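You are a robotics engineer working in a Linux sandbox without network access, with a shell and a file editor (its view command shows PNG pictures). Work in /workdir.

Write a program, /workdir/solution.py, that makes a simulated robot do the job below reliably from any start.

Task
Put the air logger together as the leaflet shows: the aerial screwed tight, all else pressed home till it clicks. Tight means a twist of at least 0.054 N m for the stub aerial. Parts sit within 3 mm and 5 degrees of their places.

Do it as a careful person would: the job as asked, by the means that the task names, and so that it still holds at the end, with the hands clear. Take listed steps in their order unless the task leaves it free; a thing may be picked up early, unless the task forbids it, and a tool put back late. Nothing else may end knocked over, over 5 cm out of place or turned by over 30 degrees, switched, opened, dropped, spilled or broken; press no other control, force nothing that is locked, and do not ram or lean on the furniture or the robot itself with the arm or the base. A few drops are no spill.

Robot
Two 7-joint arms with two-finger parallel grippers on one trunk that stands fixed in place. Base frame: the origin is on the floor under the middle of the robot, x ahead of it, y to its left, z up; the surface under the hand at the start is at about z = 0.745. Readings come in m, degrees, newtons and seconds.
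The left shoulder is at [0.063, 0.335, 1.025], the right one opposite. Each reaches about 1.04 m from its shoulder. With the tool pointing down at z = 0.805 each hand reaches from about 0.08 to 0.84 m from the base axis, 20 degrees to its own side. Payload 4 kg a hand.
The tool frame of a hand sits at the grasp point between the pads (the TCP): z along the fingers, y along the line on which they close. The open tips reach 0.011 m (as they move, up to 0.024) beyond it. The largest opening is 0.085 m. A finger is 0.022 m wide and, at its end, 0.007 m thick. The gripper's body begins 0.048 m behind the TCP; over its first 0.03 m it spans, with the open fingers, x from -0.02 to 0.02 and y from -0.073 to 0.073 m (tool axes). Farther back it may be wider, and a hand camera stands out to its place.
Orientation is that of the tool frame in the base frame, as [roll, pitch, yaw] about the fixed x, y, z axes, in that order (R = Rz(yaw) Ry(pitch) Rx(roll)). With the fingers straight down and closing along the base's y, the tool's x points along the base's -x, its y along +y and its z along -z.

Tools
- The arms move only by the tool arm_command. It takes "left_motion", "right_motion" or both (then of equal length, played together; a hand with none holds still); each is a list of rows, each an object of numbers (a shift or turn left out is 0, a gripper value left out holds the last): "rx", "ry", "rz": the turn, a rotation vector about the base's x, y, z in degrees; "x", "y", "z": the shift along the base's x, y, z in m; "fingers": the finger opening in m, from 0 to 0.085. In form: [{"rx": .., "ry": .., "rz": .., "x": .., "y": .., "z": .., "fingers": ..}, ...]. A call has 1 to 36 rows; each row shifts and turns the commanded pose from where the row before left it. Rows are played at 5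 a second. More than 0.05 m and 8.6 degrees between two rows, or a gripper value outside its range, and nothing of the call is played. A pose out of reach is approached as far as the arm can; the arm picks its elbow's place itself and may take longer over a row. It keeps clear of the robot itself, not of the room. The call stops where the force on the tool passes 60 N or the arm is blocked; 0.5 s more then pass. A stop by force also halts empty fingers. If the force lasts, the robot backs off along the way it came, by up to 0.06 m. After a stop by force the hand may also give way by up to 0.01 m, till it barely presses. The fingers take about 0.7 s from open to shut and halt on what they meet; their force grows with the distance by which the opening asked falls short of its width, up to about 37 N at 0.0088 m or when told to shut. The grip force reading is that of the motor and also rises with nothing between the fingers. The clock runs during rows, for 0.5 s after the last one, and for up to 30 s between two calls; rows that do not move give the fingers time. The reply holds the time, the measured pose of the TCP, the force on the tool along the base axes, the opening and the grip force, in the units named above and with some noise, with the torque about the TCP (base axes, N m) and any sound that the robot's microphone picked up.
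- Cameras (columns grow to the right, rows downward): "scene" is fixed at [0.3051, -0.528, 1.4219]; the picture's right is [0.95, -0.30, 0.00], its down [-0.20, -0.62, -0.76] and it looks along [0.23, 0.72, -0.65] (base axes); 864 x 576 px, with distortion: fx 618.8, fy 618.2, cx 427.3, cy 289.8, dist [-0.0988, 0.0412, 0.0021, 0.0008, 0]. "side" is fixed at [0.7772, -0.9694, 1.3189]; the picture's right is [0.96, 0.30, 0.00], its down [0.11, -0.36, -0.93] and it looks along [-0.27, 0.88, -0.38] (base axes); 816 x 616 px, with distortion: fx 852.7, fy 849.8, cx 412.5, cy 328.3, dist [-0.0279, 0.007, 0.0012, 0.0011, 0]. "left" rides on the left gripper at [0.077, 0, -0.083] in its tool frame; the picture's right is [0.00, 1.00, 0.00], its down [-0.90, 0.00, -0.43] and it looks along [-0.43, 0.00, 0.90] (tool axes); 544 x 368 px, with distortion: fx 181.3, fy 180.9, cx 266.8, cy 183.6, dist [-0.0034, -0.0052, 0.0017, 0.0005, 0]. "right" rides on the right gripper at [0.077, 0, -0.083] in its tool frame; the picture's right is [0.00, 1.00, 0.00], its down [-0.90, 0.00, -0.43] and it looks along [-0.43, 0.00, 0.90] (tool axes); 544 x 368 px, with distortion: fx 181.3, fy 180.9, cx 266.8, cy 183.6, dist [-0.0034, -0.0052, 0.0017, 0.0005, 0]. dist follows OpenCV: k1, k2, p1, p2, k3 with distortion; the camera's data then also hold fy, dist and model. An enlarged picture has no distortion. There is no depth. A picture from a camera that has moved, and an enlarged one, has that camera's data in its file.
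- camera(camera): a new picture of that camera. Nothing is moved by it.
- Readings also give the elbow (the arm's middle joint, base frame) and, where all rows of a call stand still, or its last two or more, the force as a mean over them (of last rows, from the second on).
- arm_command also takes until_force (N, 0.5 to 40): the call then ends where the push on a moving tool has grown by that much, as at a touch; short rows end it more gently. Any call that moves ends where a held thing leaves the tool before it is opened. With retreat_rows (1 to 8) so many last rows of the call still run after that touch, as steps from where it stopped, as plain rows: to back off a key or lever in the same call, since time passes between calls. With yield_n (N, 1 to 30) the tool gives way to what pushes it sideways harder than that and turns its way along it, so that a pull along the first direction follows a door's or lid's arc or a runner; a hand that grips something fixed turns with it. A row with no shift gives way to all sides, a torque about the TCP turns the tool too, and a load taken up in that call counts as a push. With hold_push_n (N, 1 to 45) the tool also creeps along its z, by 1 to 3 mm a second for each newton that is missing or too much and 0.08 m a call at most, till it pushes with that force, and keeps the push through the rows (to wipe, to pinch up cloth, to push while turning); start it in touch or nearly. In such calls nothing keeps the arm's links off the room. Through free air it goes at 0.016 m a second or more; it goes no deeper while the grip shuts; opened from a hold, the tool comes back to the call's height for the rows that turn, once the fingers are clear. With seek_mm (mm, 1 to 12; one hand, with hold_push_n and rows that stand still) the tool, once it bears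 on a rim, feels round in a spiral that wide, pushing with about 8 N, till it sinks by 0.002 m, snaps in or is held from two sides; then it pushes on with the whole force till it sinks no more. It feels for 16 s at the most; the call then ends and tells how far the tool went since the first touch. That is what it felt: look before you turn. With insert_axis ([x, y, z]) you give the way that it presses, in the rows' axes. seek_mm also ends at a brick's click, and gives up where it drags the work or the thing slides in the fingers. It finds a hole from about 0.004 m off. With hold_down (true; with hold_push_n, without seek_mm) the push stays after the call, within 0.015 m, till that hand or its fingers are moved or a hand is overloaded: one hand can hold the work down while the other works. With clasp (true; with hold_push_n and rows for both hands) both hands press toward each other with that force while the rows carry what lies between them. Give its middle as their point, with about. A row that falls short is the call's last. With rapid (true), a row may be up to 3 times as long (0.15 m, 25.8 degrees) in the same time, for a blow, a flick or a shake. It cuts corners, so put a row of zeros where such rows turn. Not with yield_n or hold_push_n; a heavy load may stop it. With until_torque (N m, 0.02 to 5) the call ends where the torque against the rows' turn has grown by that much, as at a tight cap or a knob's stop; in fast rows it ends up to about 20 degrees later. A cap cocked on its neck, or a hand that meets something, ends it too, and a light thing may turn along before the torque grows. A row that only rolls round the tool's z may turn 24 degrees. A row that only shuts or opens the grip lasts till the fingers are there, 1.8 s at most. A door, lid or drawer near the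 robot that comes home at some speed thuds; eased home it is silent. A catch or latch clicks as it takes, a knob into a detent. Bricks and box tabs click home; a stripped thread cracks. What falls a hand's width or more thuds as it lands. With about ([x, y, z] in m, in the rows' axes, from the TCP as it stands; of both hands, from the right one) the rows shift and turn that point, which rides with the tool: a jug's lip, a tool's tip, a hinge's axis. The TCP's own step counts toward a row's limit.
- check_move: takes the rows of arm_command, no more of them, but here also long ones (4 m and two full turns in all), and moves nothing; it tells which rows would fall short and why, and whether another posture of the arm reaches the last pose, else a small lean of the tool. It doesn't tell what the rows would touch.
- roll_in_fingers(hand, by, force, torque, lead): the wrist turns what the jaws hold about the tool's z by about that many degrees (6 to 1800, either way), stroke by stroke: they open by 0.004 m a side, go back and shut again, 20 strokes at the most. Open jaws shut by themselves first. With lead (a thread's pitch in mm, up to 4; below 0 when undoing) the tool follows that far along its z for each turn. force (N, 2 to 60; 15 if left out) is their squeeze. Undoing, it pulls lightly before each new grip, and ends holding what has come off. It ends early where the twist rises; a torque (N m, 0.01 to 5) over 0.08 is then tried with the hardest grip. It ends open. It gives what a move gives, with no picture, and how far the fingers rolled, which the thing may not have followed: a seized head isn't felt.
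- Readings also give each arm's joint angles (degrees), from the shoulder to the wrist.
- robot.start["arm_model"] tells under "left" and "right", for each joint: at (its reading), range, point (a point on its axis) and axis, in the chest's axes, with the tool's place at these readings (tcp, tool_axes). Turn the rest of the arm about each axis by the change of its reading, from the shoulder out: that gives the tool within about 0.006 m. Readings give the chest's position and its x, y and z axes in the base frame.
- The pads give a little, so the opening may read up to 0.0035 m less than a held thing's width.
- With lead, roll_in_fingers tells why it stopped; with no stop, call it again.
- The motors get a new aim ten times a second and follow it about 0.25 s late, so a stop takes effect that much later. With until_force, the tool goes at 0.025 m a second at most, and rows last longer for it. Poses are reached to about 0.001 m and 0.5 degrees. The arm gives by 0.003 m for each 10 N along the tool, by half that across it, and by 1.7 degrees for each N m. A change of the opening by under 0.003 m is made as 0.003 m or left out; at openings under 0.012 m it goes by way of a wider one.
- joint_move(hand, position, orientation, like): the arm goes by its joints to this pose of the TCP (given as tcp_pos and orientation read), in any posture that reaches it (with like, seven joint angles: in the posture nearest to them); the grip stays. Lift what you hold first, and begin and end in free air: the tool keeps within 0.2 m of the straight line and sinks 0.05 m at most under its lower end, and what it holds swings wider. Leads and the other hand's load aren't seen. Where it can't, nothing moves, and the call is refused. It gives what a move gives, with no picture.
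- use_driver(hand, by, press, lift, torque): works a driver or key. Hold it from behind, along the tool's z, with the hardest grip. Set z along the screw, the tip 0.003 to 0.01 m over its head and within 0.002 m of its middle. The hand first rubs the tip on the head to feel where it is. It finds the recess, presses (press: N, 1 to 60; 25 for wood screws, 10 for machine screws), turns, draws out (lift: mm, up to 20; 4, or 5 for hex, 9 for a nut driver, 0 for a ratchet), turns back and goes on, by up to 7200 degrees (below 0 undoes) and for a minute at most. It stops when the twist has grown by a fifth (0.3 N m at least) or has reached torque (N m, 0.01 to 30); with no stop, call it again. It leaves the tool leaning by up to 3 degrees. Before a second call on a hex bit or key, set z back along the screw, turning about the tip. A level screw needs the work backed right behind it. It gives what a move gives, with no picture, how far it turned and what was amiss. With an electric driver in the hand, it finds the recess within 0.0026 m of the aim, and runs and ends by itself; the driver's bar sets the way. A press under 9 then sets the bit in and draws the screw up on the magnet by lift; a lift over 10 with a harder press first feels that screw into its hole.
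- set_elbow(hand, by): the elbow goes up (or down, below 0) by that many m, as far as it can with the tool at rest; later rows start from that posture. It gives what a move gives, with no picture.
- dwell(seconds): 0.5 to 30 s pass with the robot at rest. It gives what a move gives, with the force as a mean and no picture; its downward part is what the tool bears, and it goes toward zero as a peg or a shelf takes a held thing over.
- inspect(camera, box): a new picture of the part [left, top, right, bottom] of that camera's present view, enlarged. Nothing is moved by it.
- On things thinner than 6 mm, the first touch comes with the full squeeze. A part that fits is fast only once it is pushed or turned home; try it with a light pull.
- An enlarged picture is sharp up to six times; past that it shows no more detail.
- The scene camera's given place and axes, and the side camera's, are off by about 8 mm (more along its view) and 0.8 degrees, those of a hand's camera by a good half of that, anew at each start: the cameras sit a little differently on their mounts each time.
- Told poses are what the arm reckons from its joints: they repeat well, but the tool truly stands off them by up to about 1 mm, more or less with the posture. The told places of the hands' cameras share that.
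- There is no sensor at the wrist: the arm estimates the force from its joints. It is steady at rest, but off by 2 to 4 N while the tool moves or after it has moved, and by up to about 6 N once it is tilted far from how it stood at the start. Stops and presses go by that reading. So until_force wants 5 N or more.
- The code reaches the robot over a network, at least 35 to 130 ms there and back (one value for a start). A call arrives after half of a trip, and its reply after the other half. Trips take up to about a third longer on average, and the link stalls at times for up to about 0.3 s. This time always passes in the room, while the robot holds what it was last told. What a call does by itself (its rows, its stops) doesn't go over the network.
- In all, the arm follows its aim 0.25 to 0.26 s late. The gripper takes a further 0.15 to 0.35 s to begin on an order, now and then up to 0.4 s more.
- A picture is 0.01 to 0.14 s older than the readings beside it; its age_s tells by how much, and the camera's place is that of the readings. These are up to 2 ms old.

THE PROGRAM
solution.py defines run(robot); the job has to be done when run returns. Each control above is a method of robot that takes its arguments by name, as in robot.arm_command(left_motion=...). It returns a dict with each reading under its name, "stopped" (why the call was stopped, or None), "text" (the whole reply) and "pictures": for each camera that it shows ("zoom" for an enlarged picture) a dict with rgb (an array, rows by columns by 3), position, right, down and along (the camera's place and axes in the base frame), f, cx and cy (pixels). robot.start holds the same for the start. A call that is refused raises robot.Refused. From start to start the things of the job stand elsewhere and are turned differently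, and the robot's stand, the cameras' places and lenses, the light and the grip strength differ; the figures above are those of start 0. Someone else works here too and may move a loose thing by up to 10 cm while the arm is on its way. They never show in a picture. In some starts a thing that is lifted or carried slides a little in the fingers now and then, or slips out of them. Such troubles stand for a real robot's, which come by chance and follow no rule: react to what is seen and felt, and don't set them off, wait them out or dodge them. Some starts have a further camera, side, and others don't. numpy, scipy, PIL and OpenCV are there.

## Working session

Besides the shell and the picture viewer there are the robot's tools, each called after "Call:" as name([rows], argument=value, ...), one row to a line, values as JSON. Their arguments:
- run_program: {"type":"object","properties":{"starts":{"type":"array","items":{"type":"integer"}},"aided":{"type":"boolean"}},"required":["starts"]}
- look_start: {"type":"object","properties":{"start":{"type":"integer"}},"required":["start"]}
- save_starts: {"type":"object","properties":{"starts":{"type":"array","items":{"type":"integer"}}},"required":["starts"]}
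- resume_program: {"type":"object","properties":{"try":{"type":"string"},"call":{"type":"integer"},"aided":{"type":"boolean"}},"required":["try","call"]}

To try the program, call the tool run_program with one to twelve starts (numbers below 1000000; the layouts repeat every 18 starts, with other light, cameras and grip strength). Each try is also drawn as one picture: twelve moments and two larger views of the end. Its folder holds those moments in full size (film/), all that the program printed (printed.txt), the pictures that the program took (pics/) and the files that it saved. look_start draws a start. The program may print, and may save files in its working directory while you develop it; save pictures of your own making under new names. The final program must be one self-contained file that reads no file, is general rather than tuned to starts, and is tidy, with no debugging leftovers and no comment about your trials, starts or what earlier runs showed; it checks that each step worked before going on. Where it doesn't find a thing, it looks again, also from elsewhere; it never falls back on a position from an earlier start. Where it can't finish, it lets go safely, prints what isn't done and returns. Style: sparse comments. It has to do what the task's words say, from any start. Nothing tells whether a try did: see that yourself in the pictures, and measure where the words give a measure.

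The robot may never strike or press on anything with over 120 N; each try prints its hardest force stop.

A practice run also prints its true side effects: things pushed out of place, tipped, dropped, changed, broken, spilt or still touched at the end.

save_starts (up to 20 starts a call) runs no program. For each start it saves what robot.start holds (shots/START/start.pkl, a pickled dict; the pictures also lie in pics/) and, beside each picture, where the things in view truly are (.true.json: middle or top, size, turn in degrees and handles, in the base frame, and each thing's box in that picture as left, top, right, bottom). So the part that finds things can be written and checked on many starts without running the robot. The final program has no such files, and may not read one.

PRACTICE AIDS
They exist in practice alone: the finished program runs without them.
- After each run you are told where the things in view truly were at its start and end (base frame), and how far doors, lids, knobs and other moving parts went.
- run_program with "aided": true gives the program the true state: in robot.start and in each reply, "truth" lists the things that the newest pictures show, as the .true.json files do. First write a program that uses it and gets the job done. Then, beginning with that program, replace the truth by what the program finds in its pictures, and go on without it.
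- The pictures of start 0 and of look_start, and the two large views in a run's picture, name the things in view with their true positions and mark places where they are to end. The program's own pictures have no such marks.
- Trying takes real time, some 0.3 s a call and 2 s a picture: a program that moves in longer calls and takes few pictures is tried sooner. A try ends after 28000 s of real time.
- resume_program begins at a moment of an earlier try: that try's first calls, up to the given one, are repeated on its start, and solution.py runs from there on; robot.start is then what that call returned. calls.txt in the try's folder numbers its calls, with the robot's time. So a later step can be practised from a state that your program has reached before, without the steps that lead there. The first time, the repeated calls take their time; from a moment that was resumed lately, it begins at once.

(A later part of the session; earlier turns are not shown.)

```bash
cd /workdir && cat src/g_hands.py
```

```text
# ---------------------------------------------------------------- picking up and putting down

GAP = 14.0
CARRY = TABLE + 57
STILL = (0.02, 0.3, 0.02, 0.02, 0.02, 0.1)
SUNK = (0.02, 0.3, 5.0, 0.02, 0.02, 0.1)
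SWUNG = (3.0, 0.3, 5.0, 0.02, 8.0, 0.1)
BITE = 5.0
SLIDE = 30.0
STROKE = 144
DROP = pose(z=3)
LEANS = (0, 20, -20, 35, 50, -40, 90, -90, 140, -130, 180)


def span(part, yaw):
    """The part's width between fingers that are turned by this angle."""
    return 2 * part.shape.high[0] if part.period == 180 and yaw % 180 else part.width


def grip_on(part, yaw, lean=0.0):
    """The tool's pose in the part's frame; a hand that leans far takes the cover by its end."""
    x, reach = 0.0, fingertip(span(part, yaw))
    if part is COVER and 20 < abs(lean) < 180:
        x = -64 * np.sign(lean) * math.cos(math.radians(yaw))
    if abs(lean) > 35:
        waist = {AERIAL: 22, COVER: 13}.get(part, 9)
        return pointing((x, 0, waist), yaw, lean) @ pose(z=BITE - reach)
    tips = max(part.tips, 2 + 11 * math.sin(math.radians(abs(lean))))
    return pointing((x, 0, tips), yaw, lean) @ pose(z=-reach)


def stance_after(part, yaw, lean):
    """How a grip can set the part down, with the hand leaning no more than the bench allows."""
    pitch = 90 * math.ceil((lean - 50) / 90) if lean != -40 else 0
    return grounded(part.shape, pose(ry=-90 if lean == -130 else pitch) @ pose(rz=-yaw))


def clear_grip(part, yaw, lean, T):
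    """The grip, slid till the pads clear the bench here and on setting down; None if too little holds."""
    pads = np.vstack([pad.points for pad in hand_shape(round(span(part, yaw))).solids[:2]])
    grip, options = grip_on(part, yaw, lean), []
    places = T, DROP @ stance_after(part, yaw, lean)
    for rise, slide in product((0, 3, -3), sorted(range(-8, 9), key=abs)):
        slid = pose(z=rise) @ grip @ pose(x=slide)
        back = max(0.0, *((apply(place @ slid, pads)[:, 2].min() - TABLE - 1.8) / (place @ slid)[2, 2]
                          for place in places))
        options.append((min(BITE - back, 11 - abs(slide)) - abs(rise) / 4, slid @ pose(z=-back)))
    bite, grip = max(options, key=lambda option: option[0])
    return grip if bite > 1 else None


class Hands(Bench):
    def awkwardness(self, arm, T, opening, but, play=12):
        """How badly the hand fits in at a pose; None if the arm can't take it."""
        hand, cost = hand_shape(round(opening)), 0.0
        points, wrist = apply(T, hand.points), apply(T, arm.wrist)
        outmost = max(points[:, 1].max(), wrist[1] + arm.LINK_RADIUS) + max(0.0, -90 * T[1, 2])
        if points[:, 2].min() < TABLE + 0.5 or outmost > self.room.wall - 4 \
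                or arm.short_by(T) > -6 or wrist[0] < 190:
            return None
        hover = T @ pose(z=-90)
        hover[2, 3] = max(hover[2, 3], self.room.top + 40)
        for place in (T, arm.drawn_in(hover)) if T[2, 2] > -0.98 else [T]:
            joints = next(arm.postures(place, arm.joints, play), None)
            if joints is None:
                return None
            cost += (max(0.0, 300 - wrist[0]) / 5 + max(0.0, joints[3] - 115)) * (1 + T[2, 2])
        for shape, place in self.things(but):
            if norm((place - T)[:2, 3]) < 220 + shape.radius:
                clearance = hand.distance(apply(inverse(T) @ place, shape.skin)).min()
                cost += max(0.0, 12 - clearance) ** 2
        across = max(0.0, -arm.side * wrist[1] - 0.6 * wrist[0])
        cost += 70 * sum(user is arm and norm(twist(inverse(tried) @ T)) < 35
                         for user, tried in self.failed)
        return cost + across + self.room.overstep(points)

    def grasps(self, arm, part, T, lean=0):
        """Costs, turns and poses of the tool on a part for picking it up."""
        outward = heading(T[:3, 3] - arm.shoulder)
        for yaw in range(0, 360, {0: 15, 360: 180}.get(part.period, 90)):
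            tool = T @ grip_on(part, yaw, lean)
            if tool[2, 2] > -0.55 or abs(tool[2, 1]) > 0.55:
                continue
            grip = clear_grip(part, yaw, lean, T)
            cost = None if grip is None else self.awkwardness(arm, T @ grip, span(part, yaw) + GAP, part)
            if cost is not None:
                cost += abs(wrap(heading(tool[:, 0]) - outward)) / 30 + 100 * abs(tool[2, 1]) * (not part.period)
                yield cost, yaw, grip

    def seat(self, part):
        return self.spots[BASE] @ pose(*part.seat)

    def seatings(self, arm, part, yaws=(0, 180)):
        """Costs and turns of the tool on the base for fitting a part; best with the base in view."""
        sweep = (0, STROKE / 2, STROKE) if part is AERIAL else (0,)
        for yaw in range(0, 360, 20) if part is AERIAL else yaws:
            costs = [self.awkwardness(arm, self.seat(part) @ grip_on(part, yaw - turned),
                                      part.width + GAP, BASE) for turned in sweep]
            if part is AERIAL and None not in costs:
                rolls = [next(arm.postures(self.seat(part) @ grip_on(part, yaw - turned), arm.joints, 12))[6]
                         for turned in (0, STROKE)]
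                costs.append(None if np.ptp(rolls) > 180 else max(costs) + max(0, np.abs(rolls).max() - 125))
            if None not in costs:
                yield max(costs) + 20 * np.sign(part.seat[0]) * math.cos(math.radians(yaw)), yaw

    def plans(self, arm, part, T, limit):
        """The grips with which an arm can both take an upright part and seat it, the best first."""
        seatings = {yaw: cost for cost, yaw in self.seatings(arm, part)}
        plans = [(cost + seatings[yaw] if part is COVER else cost, grip)
                 for cost, yaw, grip in (self.grasps(arm, part, T) if seatings else ())
                 if cost < limit and span(part, yaw) == part.width and (part is not COVER or yaw in seatings)]
        return [grip for _, grip in sorted(plans, key=lambda plan: plan[0])]

    def promising(self, part, T):
        """Whether a part that is left so can go on to its seat, or be turned nearer to upright."""
        if tilt(T) < 55:
            return any(self.plans(arm, part, resting(T), 40) for arm in self.handy())
        leans = (50, -40) if tilt(T) < 135 else (140, -130)
        return any(cost < 40 for arm, lean in product(self.handy(), leans)
                   for cost, _, _ in self.grasps(arm, part, T, lean))

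    def aloft(self, T, height):
        """The pose raised till the hand and its load are over a height."""
        return pose(z=max(0.0, height - self.arm.bulk(T)[:, 2].min())) @ T

    def headroom(self, path, margin, but=None):
        """By how much a path has to be raised for the hand and its load to clear the things."""
        arm, lift = self.arm, 0
        bodies = [(hand_shape(round(arm.opening)), pose()), (arm.held.shape, arm.hold)]
        for shape, place in self.things(but):
            skin = apply(place, shape.skin)
            for T in path:
                while lift < 90 and norm((place - T)[:2, 3]) < 220 + shape.radius and any(
                        body.distance(apply(inverse(pose(z=lift) @ T @ hold), skin)).min() < margin
                        for body, hold in bodies):
                    lift += 5
        return lift

    def carry(self, goal):
        """Takes the load to over a pose, no higher than the things on the way call for."""
        arm = self.arm
        self.rise(arm, self.aloft(arm.aim, CARRY)[2, 3])
        goal = self.aloft(goal, CARRY)
        stops = [arm.joints] + [joints for _, joints in arm.route(goal, self.room)]
        path = [T for leg in zip(stops, stops[1:]) for T, _, _ in arm.sweep(*leg, 25)]
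        lift = max([self.headroom(path, 18)] + [(self.aloft(T, TABLE + 30) - T)[2, 3] for T in path])
        trace("carry", lift, len(stops))
        self.rise(arm, arm.tool[2, 3] + lift)
        arm.travel(pose(z=lift) @ goal, self.room)

    def reach_for(self, arm, part, grip, width, slack=2.5):
        """Shuts the fingers on a thing; False if the arm can't go there."""
        standoff = fingertip(width) - apply(inverse(grip), self.shape(part).points)[:, 2].min() + 12
        try:
            self.use(arm)
            self.calibrate()
            self.rise(arm)
            self.failed.append((arm, self.spots[part] @ grip))
            over = self.spots[part] @ grip @ pose(z=-standoff - 40)
            arm.travel(self.aloft(over, self.room.top + 15), self.room)
        except Blocked:
            return False
        arm.go(self.recheck(part, 15) @ grip @ pose(z=-standoff), opening=width + GAP)
        if arm.move(self.recheck(part, 6) @ grip, step=5, until_force=12):
            self.forget(*set(self.spots) - {HOLDER, BASE})
            raise Trouble("the fingers met something")
        arm.heard = ""
        arm.fingers(0)
        if abs(arm.opening - width) > slack:
            arm.fingers(width + GAP)
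            self.forget(part)
            raise Trouble("the grip missed")
        self.failed.pop()
        return True

    def pick(self, arm, part, grip, width, slack=2.5):
        """Takes a part up; False if the arm can't go there."""
        if not self.reach_for(arm, part, grip, width, slack):
            return False
        T = self.spots[part]
        view = self.look(part, T, 6)
        local = inverse(arm.tool) @ T
        centred = arm.tool @ pose(y=-apply(local, part.shape.middle)[1]) @ local
        fit = refine(part.shape, [view], centred)
        arm.held, arm.hold = part, inverse(arm.tool) @ (fit.T if fit.score > FAINT else centred)
        trace("grip", round(fit.score, 2), twist(grip @ arm.hold), dev_true(part, fit.T))
        self.stance = pose(z=TABLE)
        del self.spots[part]
        arm.go(pose(z=20) @ arm.aim, step=8, rest=0)
        return True

    def regauge(self):
        """Measures how the part now sits in the fingers; False if it is not made out."""
        arm, shape = self.arm, self.arm.held.shape
        view = arm.look(around(shape, arm.tool @ arm.hold, 12))
        pads = pose(z=fingertip(round(arm.opening)) - 5)
        frame, hold = arm.tool @ pads, inverse(pads) @ arm.hold
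        fits = [(refine(shape, [view], frame @ hold, sigma, frame), bonus)
                for sigma, bonus in ((STILL, 0.28), (SUNK, 0.18), (SWUNG, 0.0))]
        if max(fit.score for fit, _ in fits) < 0.65:
            fits += [(refine(shape, [view], frame @ pose(z=sunk, ry=swung) @ hold, SWUNG, frame), -0.04)
                     for sunk in (0, 4, 8) for swung in (-20, -10, 0, 10, 20)]
        fit = max(fits, key=lambda pair: pair[0].score + pair[1])[0]
        trace("regauge", *[(round(f.score, 2), twist(inverse(frame) @ f.T @ inverse(hold))[[0, 1, 2, 4]].round(2).tolist()) for f in [f for f, _ in fits[:3]] + [fit]], dev_true(arm.held, fit.T))
        if fit.score > FAINT:
            arm.hold = inverse(arm.tool) @ fit.T
        return any(fit.score > FAINT for fit, _ in fits)

    def free_spots(self, part):
        """Clear places among the things, where both arms reach; the best first."""
        near = min(x for x, _ in self.ground)
        hull = ConvexHull([*self.ground, (near, -100), (near, self.room.wall - 130)])
        spots = GRID[::10, ::10, :2].reshape(-1, 2)
        spots = spots[(spots @ hull.equations[:, :2].T + hull.equations[:, 2]).max(axis=1) < 0]
        points = level(spots, TABLE + 3)
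        clear = np.min([shape.distance(apply(inverse(T), points)) for shape, T in self.things()], axis=0)
        reach = np.max([np.linalg.norm(spots - arm.shoulder[:2], axis=1) for arm in self.arms], axis=0)
        cost = np.maximum(part.shape.radius + 55 - clear, 0) + np.maximum(reach - 600, 0)
        return spots[np.argsort(cost + reach / 50)]

    def lodgings(self):
        """Costs and poses for the held part on the bench, if possible where it can be taken on from."""
        arm, part, options = self.arm, self.arm.held, []
        for rank, xy in enumerate(self.free_spots(part)[:52:4]):
            for yaw in range(0, 360, 30):
                T = pose(*xy, rz=yaw) @ self.stance
                cost = self.awkwardness(arm, self.hovering(T, 3), arm.opening + GAP, None)
                if cost is not None:
                    skin = apply(T, part.shape.skin)
                    clear = min((shape.distance(apply(inverse(place), skin)).min()
                                 for shape, place in self.things()), default=30)
                    options.append((cost + rank + max(0.0, 30 - clear) ** 2, T))
        options.sort(key=lambda option: option[0])
        good = (option for option in options if option[0] < 120 and self.promising(part, option[1]))
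        return [*islice(good, 10), *((cost + 120, T) for cost, T in options)]

    def hovering(self, T, height):
        """The tool's pose that holds the load this high over a pose on the bench."""
        return self.aloft(T @ inverse(self.arm.hold), TABLE + height)

    def put_down(self):
        """Sets the held part on a clear spot of the bench, and not where that was tried before."""
        arm, part, options = self.arm, self.arm.held, self.lodgings()
        for _ in options[:6]:
            cost, T = min(options, key=lambda option: option[0] + 50 * sum(
                norm(twist(inverse(tried) @ option[1])) < 50 for tried in self.lodged))
            self.lodged.append(T)
            trace("put_down", cost, twist(T), len(options))
            try:
                self.carry(T @ inverse(arm.hold))
            except Blocked:
                continue
            arm.go(self.hovering(T, 12))
            self.regauge()
            arm.go(self.hovering(T, 8))
            self.release()
            return self.note(part, T)
        self.release()
        raise Slipped(part, "no clear spot was reached to put it down")

    def release(self):
        """Lowers the load till it bears, and lets go."""
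        arm = self.arm
        arm.lower(arm.bulk(arm.aim)[:, 2].min() - TABLE + 15, 5, step=2)
        arm.go(pose(z=0.3) @ arm.tool)
        self.let_go()

    def let_go(self, gap=GAP):
        arm = self.arm
        nearest = apply(arm.hold, arm.held.shape.points)[:, 2].min()
        arm.held = None
        arm.fingers(arm.opening + gap)
        arm.go(arm.aim @ pose(z=min(-40, nearest - 35)), step=15)

    def handy(self):
        return sorted(self.arms, key=lambda arm: arm is not self.arm)

    def shift(self, part, limit):
        """Moves a part to where both arms reach it, and turns it toward upright on the way."""
        for lean, arm in product(LEANS, self.handy()):
            grasps = self.grasps(arm, part, self.spots[part], lean)
            cost, yaw, grip = min(grasps, key=lambda grasp: grasp[0], default=(limit, 0, None))
            if cost < limit and self.pick(arm, part, grip, span(part, yaw)):
                trace("shift", arm.hand, lean, yaw, cost, part.name)
                self.stance = stance_after(part, yaw, lean)
                self.put_down()
                return True
        return False

    def pinches(self, arm, part):
        """Costs, widths and poses of the tool for taking a part from straight above, however it lies."""
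        T = self.spots[part]
        for yaw in range(0, 360, 10):
            frame = pose(*apply(T, part.shape.middle), rz=yaw)
            skin = apply(inverse(frame) @ T, part.shape.skin)
            _, y, z = skin[abs(skin[:, 0]) < 11].T
            width = np.ptp(y)
            if width + GAP > 85:
                continue
            tips = min(z[y < y.min() + 2].max(), z[y > y.max() - 2].max()) - BITE
            tips = max(min(tips, 0.0), skin[:, 2].min() + 3)
            grip = inverse(T) @ frame @ pointing((0, y.min() + width / 2, tips + fingertip(width)), 0)
            if hand_shape(round(width + GAP)).distance(apply(inverse(grip), part.shape.skin)).min() > 3:
                cost = self.awkwardness(arm, T @ grip, width + GAP, part)
                if cost is not None:
                    yield cost + width / 2, width, grip

    def pluck(self, part, limit):
        """Pinches a part that no fitting grip reaches, and lets it settle on a clear spot."""
        plans = [(*plan, arm) for arm in self.handy() for plan in self.pinches(arm, part)]
        cost, width, grip, arm = min(plans, key=lambda plan: plan[0], default=(limit, 0, None, None))
        T = self.spots[part]
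        trace("pluck", cost, width)
        if cost >= limit or not self.pick(arm, part, grip, width, width / 2):
            return False
        lying, axis = pose(*-T[:3, 3]) @ T, np.cross(T[:3, 2], [0, 0, 1]) + 1e-9
        hand = hand_shape(round(width + GAP)).points
        for righting in (40, 20, 0):
            self.stance = grounded(part.shape, pose(0, 0, 0, *axis * min(righting, tilt(T)) / norm(axis)) @ lying)
            if apply(self.stance @ grip, hand)[:, 2].min() > TABLE + 2:
                break
        self.put_down()
        self.fallen[part] = apply(self.spots.pop(part), part.shape.middle)[:2]
        self.survey()
        return True

    def make_room(self, part):
        """Moves away what lies nearest to a part."""
        skin = apply(self.spots[part], part.shape.skin)
        gaps = {other: self.shape(other).distance(apply(inverse(T), skin)).min()
                for other, T in self.spots.items() if other not in (part, HOLDER, AERIAL)}
        return any(self.slide_base(skin) if other is BASE else self.shift(other, 60)
                   for other in sorted(gaps, key=gaps.get) if gaps[other] < 30)

    def slide_base(self, points):
        """Takes the logger by its sides and slides it a little away from points on the bench."""
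        T, shape = self.spots[BASE], self.shape(BASE)
        if points[:, 2].min() > TABLE + 2:
            return False
        others = np.vstack([apply(place, thing.skin) for thing, place in self.things(BASE)])

        def clearance(shift):
            place = pose(*shift) @ T
            spare = min(shape.distance(apply(inverse(place), others)).min() - 4,
                        self.room.wall - 60 - apply(place, shape.points)[:, 1].max(),
                        self.room.far - apply(place, shape.points)[:, 0].max())
            return min(shape.distance(apply(inverse(place), points)).min(), 4 * spare)

        shift = max(circle(SLIDE, count=16), key=clearance)
        tips, plans = 14 if COVER in self.fitted else 1.8, []
        for arm, x, yaw in product(self.arms, (0, -35, 35, -65, 65), (0, 180)):
            grip = pointing((x, 0, tips + fingertip(COVER.width)), yaw)
            cost = self.awkwardness(arm, T @ grip, COVER.width + GAP, BASE)
            if cost is not None and arm.short_by(pose(*shift) @ T @ grip) < 0:
                plans.append((cost + 20 * (arm is not self.arm), arm, grip))
        cost, arm, grip = min(plans, key=lambda plan: plan[0], default=(FREE, None, None))
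        trace("slide_base", shift, clearance(shift), cost)
        if cost > 100 or clearance(shift) < clearance((0, 0)) + 8 \
                or not self.reach_for(arm, BASE, grip, COVER.width):
            return False
        arm.move(pose(*shift) @ arm.aim, step=5, until_force=25)
        self.note(BASE, resting(arm.tool @ inverse(grip)))
        arm.fingers(COVER.width + GAP)
        self.rise(arm)
        self.recheck(BASE, 15)
        return True
```

```bash
cd /workdir && cat src/h_job.py
```

```text
# ---------------------------------------------------------------- the job

NUDGES = [(0, 0), (0, 0), (0.8, 0), (-0.8, 0), (0, 0.8), (0, -0.8), (1.4, 0), (-1.4, 0)]
THREAD, PITCH = 4.0, 1.0
TWIST = 0.07
ATTEMPTS = 7
PUSH = 28
HOME = 1.5
SEATED = (0.03, 0.5, 3.0, 0.005, 0.005, 0.3)


class Job(Hands):
    tight = False

    def assemble(self):
        """Returns the parts that could not be fitted."""
        for step, part in enumerate(STEPS):
            if not self.install(part):
                return STEPS[step:]
        return []

    def install(self, part):
        self.failed, self.lodged = [], []
        for attempt in range(ATTEMPTS):
            try:
                if attempt:
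                    self.back_off()
                self.use(self.arm or self.arms[0])
                self.survey()
                if self.lies_in_place(part):
                    self.forget(part)
                    self.fitted += (part,)
                if part not in self.fitted:
                    self.fetch(part)
                    self.fit(part)
                self.fasten(part)
                return True
            except Trouble as trouble:
                print(f"{part.name}: {trouble}")
                if isinstance(trouble, Slipped):
                    self.fallen[trouble.part] = self.arm.tool[:2, 3]
        return False

    def back_off(self):
        arm = self.arm or self.arms[0]
        if not arm.held:
            arm.fingers(arm.opening + 8)
        self.rise(arm)

    def withdraw(self):
        """Leaves the hand empty and clear of everything."""
        arm = self.arm or self.arms[0]
        for way in (self.put_down, self.release, self.let_go):
            with suppress(Trouble):
                if arm.held:
                    way()
        with suppress(Trouble):
            self.back_off()
            self.rise(arm, self.room.top + 125)

    def fetch(self, part):
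        """Gets a part upright into a hand that can seat it, by way of other spots if need be."""
        for _ in range(7):
            if self.arm.held is part and tilt(self.arm.hold) > 168 and tilt(self.stance) < 1:
                return
            if self.arm.held:
                self.put_down()
            if not (self.take(part, 60) or self.shift(part, 60) or self.make_room(part)
                    or self.take(part, 150) or self.shift(part, 150) or self.pluck(part, 170)):
                self.forget(part)
                raise Trouble("no hand can get at it")
        raise Trouble("no arm reaches both it and its place")

    def take(self, part, limit):
        T = self.spots[part]
        if tilt(T) > 1 or (T[2, 3] > TABLE + 1 and part is not AERIAL):
            return False
        return any(self.pick(arm, part, grip, part.width)
                   for arm in self.handy() for grip in self.plans(arm, part, T, limit)[:2])

    def lies_in_place(self, part):
        if part not in self.spots:
            return False
        T = inverse(self.seat(part)) @ self.spots[part]
        askew = abs(wrap(heading(T[:, 0]) * 360 / part.period)) * part.period / 360 if part.period else 0
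        return norm(T[:2, 3]) < 1.6 and T[2, 3] < part.inside + 0.5 and max(tilt(T), askew) < 5

    def over_seat(self, part, yaw, height):
        """The tool's pose that holds the part this high over its seat."""
        grip = inverse(self.arm.hold)
        spin = wrap(yaw - heading(grip[:, 0]))
        if part.period:
            spin = part.period * round(spin / part.period)
        return self.seat(part) @ pose(z=height, rz=spin) @ grip

    def offset(self, part):
        """Where the held part is, seen from its seat."""
        return (inverse(self.seat(part)) @ self.arm.tool @ self.arm.hold)[:3, 3]

    def fit(self, part):
        """Carries the held part to its seat and leaves it there."""
        arm = self.arm
        yaws = [180 * round(heading(inverse(arm.hold)[:, 0]) / 180)] if part is COVER else (0, 180)
        _, yaw = min(self.seatings(arm, part, yaws), default=(None, None))
        if yaw is None:
            self.put_down()
            raise Trouble("its place is out of this hand's reach")
        over, away = self.over_seat(part, yaw, part.entry + 7), 45 + 0.65 * part.width
        self.carry(min((self.aside(over, side) for side in (-away, away)), key=self.detour))
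        self.recheck(BASE, 15)
        if not self.land(part, yaw):
            self.put_down()
            raise Trouble("it has to be taken afresh")
        self.fitted += (part,)
        if part is not AERIAL:
            self.let_go(8)

    def aside(self, T, by):
        """A pose shifted across the base."""
        return pose(*by * self.spots[BASE][:3, 1]) @ T

    def detour(self, T):
        arm = self.arm
        return (norm((T - arm.tool)[:2, 3]) + 2 * self.headroom([T], 8, BASE)
                + 10 * max(0.0, arm.short_by(T) + 6) + 3 * self.room.overstep(arm.bulk(T)))

    def come_in(self, part, goal):
        """Comes down beside the base, as far as the loose things allow, and across to a pose."""
        path = [self.aside(goal, by) for by in np.linspace(self.offset(part)[1], 0, 8)]
        if norm((path[0] - goal)[:2, 3]) > 10:
            lift = pose(z=self.headroom(path, 8, BASE))
            trace("come_in", lift[2, 3])
            self.arm.go(self.arm.drawn_in(lift @ path[0]), rest=0)
            if lift[2, 3]:
                self.arm.go(self.arm.drawn_in(lift @ goal), rest=0)
        self.arm.go(goal)

    def land(self, part, yaw):
        """Lowers the part till it bears and pushes it in; again, a little aside, if it meets a rim."""
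        arm = self.arm
        for attempt, nudge in enumerate(NUDGES):
            if not self.held_straight():
                break
            self.come_in(part, self.over_seat(part, yaw, part.entry + 7))
            if part is not COVER:
                self.recheck(BASE, 5)
            if not self.held_straight():
                break
            arm.settle(self.over_seat(part, yaw, part.entry + 2) @ pose(*nudge))
            trace("before", self.offset(part))
            arm.heard = ""
            if not arm.lower(part.entry + 12, 7):
                break
            trace("touch", self.offset(part), arm.heard)
            limit = part.inside + (0.08 if part is AERIAL else 0.25) * attempt
            if self.offset(part)[2] > limit and not self.clicked():
                self.wiggle()
                arm.lower(part.entry + 6, 5)
                trace("wiggled", self.offset(part), arm.heard)
            if self.offset(part)[2] < limit or self.clicked():
                if part is AERIAL:
                    return True
                arm.lower(24, PUSH, step=2)
                trace("pushed", self.offset(part), arm.heard)
                if self.clicked():
                    return True
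                if self.held_straight(3) and self.offset(part)[2] < min(part.inside - 0.5, 2.5):
                    return True
            arm.go(pose(z=part.entry + 5 - self.offset(part)[2]) @ arm.tool, step=8)
        return False

    def held_straight(self, within=12):
        return self.regauge() and tilt(self.arm.hold) > 180 - within

    def wiggle(self):
        """Rubs the part round a small circle, so that it can drop off a rim into its place."""
        path = np.vstack([[0, 0], circle(1.0, count=8), circle(1.5, count=8), [0, 0]])
        self.arm.play([{"x": x, "y": y} for x, y in (np.diff(path, axis=0) / 1000).tolist()])

    def clicked(self):
        heard = self.arm.heard
        return max(heard.rfind("snap"), heard.rfind("click")) > heard.rfind("pop")

    def fasten(self, part):
        """Sees that a part on its seat is home, and works on it till it is."""
        if part is AERIAL and not self.tight:
            self.screw()
        for _ in range(3):
            height = self.standing_height(part)
            if part is AERIAL or self.clicked():
                if height is None or height < HOME + (part is AERIAL):
                    return
                if part is AERIAL:
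                    raise Trouble("it is tight but not down")
            elif height is None:
                self.fitted = self.fitted[:-1]
                raise Slipped(part, "it is not on its seat")
            if self.press(part) and height < HOME:
                return
        raise Trouble("it does not go home")

    def standing_height(self, part):
        """How far over its seat a part is seen to stand; None if it is not made out."""
        T = self.recheck(BASE, 18 if part is AERIAL else 8) @ pose(*part.seat)
        rest = logger(self.fitted[:-1]), self.spots[BASE]
        rims = [] if part.rim is None else [(Shape(Solid(prism(part.rim, BOARD, RIM))), rest[1])]
        view = self.arm.look(around(part.shape, T, 8), rims + [rest] * (part is not COVER))
        frame = pose(*T[:3, 3], rz=heading(self.arm.tool[:, 0]))
        fit = max((refine(part.shape, [view], T @ pose(z=height), SEATED, frame)
                   for height in (0, 3)), key=lambda fit: fit.score)
        trace("DONE", part.name, self.arm.heard.split(), round(fit.score, 2), "height", (inverse(T) @ fit.T)[:3, 3], dev_seat(part))
        return (inverse(T) @ fit.T)[2, 3] if fit.score > LIKELY else None

    def press(self, part):
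        """Presses on top of a part with the shut fingers; True if the full force was reached."""
        arm = self.arm
        _, yaw = min(self.seatings(arm, part), default=(0, 0))
        top = self.seat(part) @ pose(z=part.shape.high[2] + fingertip(0))
        if not arm.at(top @ pointing((0, 0, 20), yaw)):
            self.rise(arm)
            arm.travel(top @ pointing((0, 0, 90), yaw), self.room)
        arm.fingers(0)
        arm.go(top @ pointing((0, 0, 14), yaw))
        pressed = arm.lower(45, PUSH + 8, step=2)
        arm.go(top @ pointing((0, 0, 20), yaw))
        arm.fingers(part.width + GAP)
        return pressed

    def wind_back(self, yaw, height=0.0):
        """Turns the open hand back round the aerial, for a new grip."""
        arm, goal = self.arm, self.seat(AERIAL) @ pose(z=height) @ grip_on(AERIAL, yaw)
        angle = heading((inverse(arm.aim) @ goal)[:, 0])
        count = math.ceil(abs(angle) / 24) or 1
        row = dict(zip(("rx", "ry", "rz"), (arm.aim[:3, 2] * angle / count).tolist()))
        arm.aim = arm.aim @ pose(rz=angle)
        if arm.play([row] * count + [{}]):
            raise Trouble("the hand met something")
        arm.go(goal)

    def stroke(self, angle):
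        """Turns the aerial, pressing so that the thread takes and the logger stays put."""
        arm = self.arm
        arm.fingers(AERIAL.width - 4.4)
        if arm.opening < AERIAL.width - 3:
            raise Trouble("the fingers closed on nothing")
        arm.go(pose(z=-6) @ arm.aim, rest=0)
        arm.go(arm.aim @ pose(rz=angle), rest=0)
        arm.go(pose(z=6) @ arm.aim)
        arm.fingers(AERIAL.width + 9)

    def straddle(self):
        """Brings the open fingers down round the aerial on its post; returns how high it stands."""
        arm = self.arm
        _, yaw = min(self.seatings(arm, AERIAL), default=(0, 0))
        self.rise(arm)
        arm.fingers(AERIAL.width + GAP)
        arm.travel(self.seat(AERIAL) @ pose(z=85) @ grip_on(AERIAL, yaw), self.room)
        self.recheck(BASE, 15)
        height = self.standing_height(AERIAL)
        if height is None:
            self.fitted = self.fitted[:-1]
            raise Slipped(AERIAL, "it is not on its post")
        arm.go(self.seat(AERIAL) @ pose(z=height) @ grip_on(AERIAL, yaw), step=8)
        return height

    def screw(self):
        """Turns the aerial down its thread, and at the last by feel, till twice running it is tight."""
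        arm, stops = self.arm, 0
        height = THREAD if arm.held else self.straddle() - 1
        arm.held = None
        yaw = heading((inverse(self.seat(AERIAL)) @ arm.tool)[:, 0])
        while height > 0.9 * PITCH:
            self.stroke(STROKE)
            height -= PITCH * STROKE / 360
            self.wind_back(yaw, height)
            trace("stroke", height, arm.joints, dev_seat(AERIAL))
        for _ in range(16):
            stopped = arm.call("roll_in_fingers", hand=arm.hand, by=STROKE, force=30, torque=TWIST, lead=PITCH)
            arm.aim = arm.tool
            trace("roll", stopped, arm.reply.get("fingers rolled"))
            if "twist" not in str(stopped):
                stops = 0
            else:
                stops = stops + 1 if arm.reply.get("fingers rolled", 0) < 15 else 1
            self.wind_back(yaw)
            if stops == 2:
                self.stroke(9)
                self.tight = True
                return arm.go(pose(z=75) @ arm.aim)
        raise Trouble("it does not come tight")


def run(robot):
    job = Job(robot)
    left = job.assemble()
    job.withdraw()
    print("Not fitted: " + ", ".join(part.name for part in left) if left else "The logger is assembled.")
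```

```bash
cd /workdir && cat src/d_arm.py
```

```text
# ---------------------------------------------------------------- one arm

class Trouble(Exception):
    """A step went wrong and may be tried again."""


class Slipped(Trouble):
    """The part is no longer in the hand or on its seat."""

    def __init__(self, part, why):
        super().__init__(why)
        self.part = part


class Blocked(Trouble):
    """A move could not be begun."""


class Short(Trouble):
    """The arm came to the end of its reach or of a joint."""


def camera_pose(picture):
    axes = np.array([picture["right"], picture["down"], picture["along"]]).T
    return placed(picture["position"], Rotation.from_matrix(axes))


class Arm:
    LINK_RADIUS = 50.0
    LEAST_BEND = 25.0
    SWINGS = (20, 35, 5, 50, -10, 65)

    def __init__(self, robot, hand):
        self.robot, self.hand, self.side = robot, hand, 1 if hand == "left" else -1
        start, model = robot.start, robot.start["arm_model"][hand]
        chest = placed(start["chest position"], Rotation.from_matrix(np.array(start["chest axes"]).T))
        self.zero, self.range = np.array(model["at"]), np.array(model["range"])
        self.points = apply(chest, 1000 * np.array(model["point"]))
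        self.axes = np.array(model["axis"]) @ chest[:3, :3].T
        self.home = chest @ placed(model["tcp"], Rotation.from_matrix(np.array(model["tool_axes"]).T))
        self.shoulder, self.wrist = self.points[1], apply(inverse(self.home), self.points[5])
        self.stretch = norm(self.chain([0, 0, 0, self.LEAST_BEND, 0, 0, 0])[1][5] - self.shoulder)
        self.read(start)
        self.aim = self.tool
        self.lens = start["pictures"][hand]
        self.mount = inverse(self.tool) @ camera_pose(self.lens)
        self.calibrated = False
        self.held, self.hold, self.heard, self.reply = None, None, "", start

    def read(self, reply):
        angles = Rotation.from_euler("xyz", reply[self.hand + "_orientation"], degrees=True)
        self.tool = placed(reply[self.hand + "_tcp_pos"], angles)
        self.joints = np.array(reply[self.hand + "_joint angles"])
        self.opening = 1000 * reply[self.hand + "_opening"]

    def call(self, control, **arguments):
        """Returns why the call stopped early, if it did."""
        try:
            reply = getattr(self.robot, control)(**arguments)
        except self.robot.Refused as refusal:
            raise Blocked(f"the robot refused a move ({refusal})") from None
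        self.read(reply)
        self.heard += " " + str(reply.get("heard") or "")
        self.reply = reply
        if any("out of reach" in key for key in reply) and norm(twist(inverse(self.tool) @ self.aim)) > 8:
            self.aim = self.tool
            raise Short("the arm fell short")
        if reply["stopped"]:
            self.aim = self.tool
        if self.held and ("left the tool" in str(reply["stopped"]) or self.opening < 3):
            part, self.held = self.held, None
            raise Slipped(part, "it slipped out of the fingers")
        return reply["stopped"]

    def play(self, rows, **options):
        for first in range(0, len(rows), 36):
            stopped = self.call("arm_command", **{self.hand + "_motion": rows[first:first + 36]},
                                **options)
            if stopped:
                return stopped
        return None

    def move(self, goal, step=25.0, opening=None, rest=1, **options):
        """Goes straight to a pose; returns why it stopped early, if it did."""
        shift = goal[:3, 3] - self.aim[:3, 3]
        spin = twist(goal @ inverse(self.aim))[3:]
        count = max(1, math.ceil(norm(shift) / step), math.ceil(norm(spin) / 7))
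        row = dict(zip(("x", "y", "z", "rx", "ry", "rz"), (np.r_[shift / 1000, spin] / count).tolist()))
        if opening is not None:
            row["fingers"] = min(opening, 85) / 1000
        start, self.aim = self.aim, goal
        stopped = self.play([row] * count + [{}] * rest, **options)
        if stopped and "row's line" in stopped:
            along = shift / norm(shift)
            self.aim = pose(*along * (along @ (self.tool - start)[:3, 3])) @ start
        return stopped

    def go(self, goal, **options):
        if self.move(goal, **options):
            raise Trouble("the hand met something")

    def fingers(self, opening):
        self.play([{"fingers": min(opening, 85) / 1000}])

    def settle(self, goal):
        """Goes to a pose and trims away what the joints leave of the sideways error."""
        self.go(goal, step=12)
        for _ in range(3):
            error = (goal - self.tool)[:2, 3]
            if norm(error) < 0.35:
                break
            self.go(pose(*0.8 * np.clip(error, -1, 1)) @ self.aim)

    def lower(self, depth, force, step=3.0):
        """Goes straight down; True if the push grew by that force on the way."""
        return bool(self.move(pose(z=-depth) @ self.aim, step, until_force=force))

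    def burden(self):
        return [(self.held.shape, self.tool @ self.hold)] if self.held else []

    def at(self, T):
        return norm(twist(inverse(self.tool) @ self.drawn_in(T))) < 5

    # ---- postures

    def chain(self, joints):
        """The tool's pose and each joint's point and axis."""
        T, points, axes = np.eye(4), [], []
        for point, axis, angle in zip(self.points, self.axes, np.asarray(joints) - self.zero):
            points.append(apply(T, point))
            axes.append(T[:3, :3] @ axis)
            link = pose(0, 0, 0, *axis * angle)
            link[:3, 3] = point - link[:3, :3] @ point
            T = T @ link
        return T @ self.home, np.array(points), np.array(axes)

    def solve(self, goal, swing):
        """Joint angles for a pose, with the elbow swung out of its upright plane."""
        outward = heading(apply(goal, self.wrist) - self.shoulder)
        roll = wrap(outward - heading(goal[:, 0]))
        joints = np.array([-self.side * outward, 35, swing, 90, 0, 55, self.side * roll])
        for _ in range(40):
            T, points, axes = self.chain(joints)
            error = np.r_[goal[:3, 3] - T[:3, 3], 5 * twist(goal @ inverse(T))[3:]]
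            if norm(error) < 0.2:
                return wrap(joints)
            slopes = np.c_[np.radians(np.cross(axes, T[:3, 3] - points)), 5 * axes].T
            slopes[:, 2] = 0
            step = np.linalg.solve(slopes.T @ slopes + 0.01 * np.eye(7), slopes.T @ error)
            joints = joints + step * min(1.0, 15 / abs(step).max())
        return None

    def postures(self, goal, now, play):
        """Postures for a pose that keep the shoulder's winding and leave the joints some play."""
        for swing in self.SWINGS:
            joints = self.solve(goal, swing)
            if joints is None:
                continue
            if abs(joints[4]) > 90:
                joints = wrap(joints * [1, 1, 1, 1, 1, -1, 1] + [0, 0, 0, 0, 180, 0, 180])
            mirrored = wrap(joints * [1, -1, 1, 1, 1, 1, 1] + [180, 0, 180, 0, 0, 0, 0])
            for option in (joints, mirrored):
                spare = np.minimum(option - self.range[:, 0], self.range[:, 1] - option)
                change = option - now
                if spare[:6].min() > 6 and spare[6] > play and abs(change[0] + change[2]) < 150 \
                        and max(abs(change[0]), abs(change[2])) < 150:
                    yield option

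    def short_by(self, T):
        return norm(apply(T, self.wrist) - self.shoulder) - self.stretch

    def drawn_in(self, T):
        """The nearest pose at that height that is in reach."""
        outward = np.r_[T[:2, 3] - self.shoulder[:2], 0]
        while self.short_by(T) > 0:
            T = pose(*-3 * outward / norm(outward)) @ T
        return T

    def bulk(self, T):
        """Corner points of the hand and its load."""
        points = hand_shape(round(self.opening)).points
        if self.held:
            points = np.vstack([points, apply(self.hold, self.held.shape.points)])
        return apply(T, points)

    def sweep(self, start, end, count=15):
        """The chain at even steps of a move by joints."""
        return [self.chain(start + share * (end - start)) for share in np.linspace(0, 1, count)]

    def overstep(self, start, end, room):
        """How far a move by joints leaves the free room; infinite if it meets the wall."""
        worst, lowest, outmost = [], [], []
        for T, points, _ in self.sweep(start, end):
            bulk = self.bulk(T)
            links = np.vstack([points[2:] + [0, side * self.LINK_RADIUS, 0] for side in (1, -1)])
            worst.append(max(room.overstep(bulk), room.sideways(links)))
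            lowest.append(bulk[:, 2].min())
            outmost.append(max(bulk[:, 1].max(), links[:, 1].max()))
        if max(outmost) > max(room.wall, outmost[0] + 1):
            return math.inf
        sinks = min(room.top, lowest[0] - 15, lowest[-1] - 15) - min(lowest)
        return max(max(worst) - worst[0], worst[-1], sinks)

    def route(self, goal, room, play=12):
        """Poses and postures that lead to a goal, by the room's middle if the direct way is too wide."""
        if self.at(goal):
            return []
        goal, routes = self.drawn_in(goal), []
        leaving, arriving = (self.drawn_in(room.inward(T)) for T in (self.tool, goal))
        for stops in ([goal], [leaving, goal], [arriving, goal], [leaving, arriving, goal]):
            legs, now, worst = [], self.joints, 0.0
            for T in stops:
                best = None
                for joints in self.postures(T, now, play if T is goal else 3):
                    over = self.overstep(now, joints, room)
                    if best is None or over < best[0] - 2:
                        best = over, joints
                    if over < 1:
                        break
                if best is None or best[0] == math.inf:
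                    break
                worst, now = max(worst, best[0]), best[1]
                legs.append((T, now))
            else:
                routes.append((worst + 2 * len(legs), legs))
                if worst < 1:
                    break
        if not routes:
            raise Blocked("no posture reaches there")
        return min(routes, key=lambda route: route[0])[1]

    def travel(self, goal, room, play=12):
        for T, joints in self.route(goal, room, play):
            angles = Rotation.from_matrix(T[:3, :3]).as_euler("xyz", degrees=True)
            if self.call("joint_move", hand=self.hand, position=(T[:3, 3] / 1000).tolist(),
                         orientation=angles.tolist(), like=joints.tolist()):
                raise Trouble("the arm met something")
            self.aim = T

    # ---- the hand's camera

    def look(self, points=None, others=()):
        """An enlarged picture that holds these points, or the whole view."""
        height, width = self.lens["rgb"].shape[:2]
        size = np.array([width, height])
        camera, middle, share = self.tool @ self.mount, size / 2, 1.0
        if points is not None:
            local = apply(inverse(camera), points)
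            pixels = local[:, :2] / np.maximum(local[:, 2:], 10) * self.lens["f"]
            pixels = np.clip(pixels + [self.lens["cx"], self.lens["cy"]], 0, size)
            middle = (pixels.min(axis=0) + pixels.max(axis=0)) / 2
            share = np.clip((np.ptp(pixels, axis=0) / size).max(), 1 / 5.9, 1.0)
        half = size * share / 2
        middle = np.clip(middle, half, size - half)
        box = np.r_[middle - half, middle + half].round().astype(int).tolist()
        reply = self.robot.inspect(camera=self.hand, box=box)
        picture = reply["pictures"]["zoom"]
        self.heard += " " + str(reply.get("heard") or "")
        hand = hand_shape(round(self.opening), palm=False), self.tool
        return View(picture, camera, [hand, *others])


@dataclass
class Room:
    """The space that is taken to be free: over the things, and little farther out than they are."""
    wall: float = 480.0
    right: float = 465.0
    far: float = 560.0
    top: float = HEADROOM

    def beyond(self, points):
        """How far points lie behind the plane in which the leaflet may lean."""
        return max(0.0, (points[:, 0] - 0.6 * (points[:, 2] - TABLE)).max() - self.far)

    def sideways(self, points):
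        return max(points[:, 1].max() - self.wall + 15, -points[:, 1].min() - self.right)

    def overstep(self, points):
        return max(self.sideways(points), 3 * self.beyond(points))

    def inward(self, T):
        x, y, z = T[:3, 3]
        return pose(min(x, self.far - 20) - x, np.clip(y, 150 - self.right, self.wall - 165) - y,
                    max(z, self.top + 95) - z) @ T

    def confine(self, T, points):
        """The pose of these points, shifted till they are off the wall and the leaflet."""
        return pose(-self.beyond(points), min(0.0, self.wall - 30 - points[:, 1].max())) @ T
```

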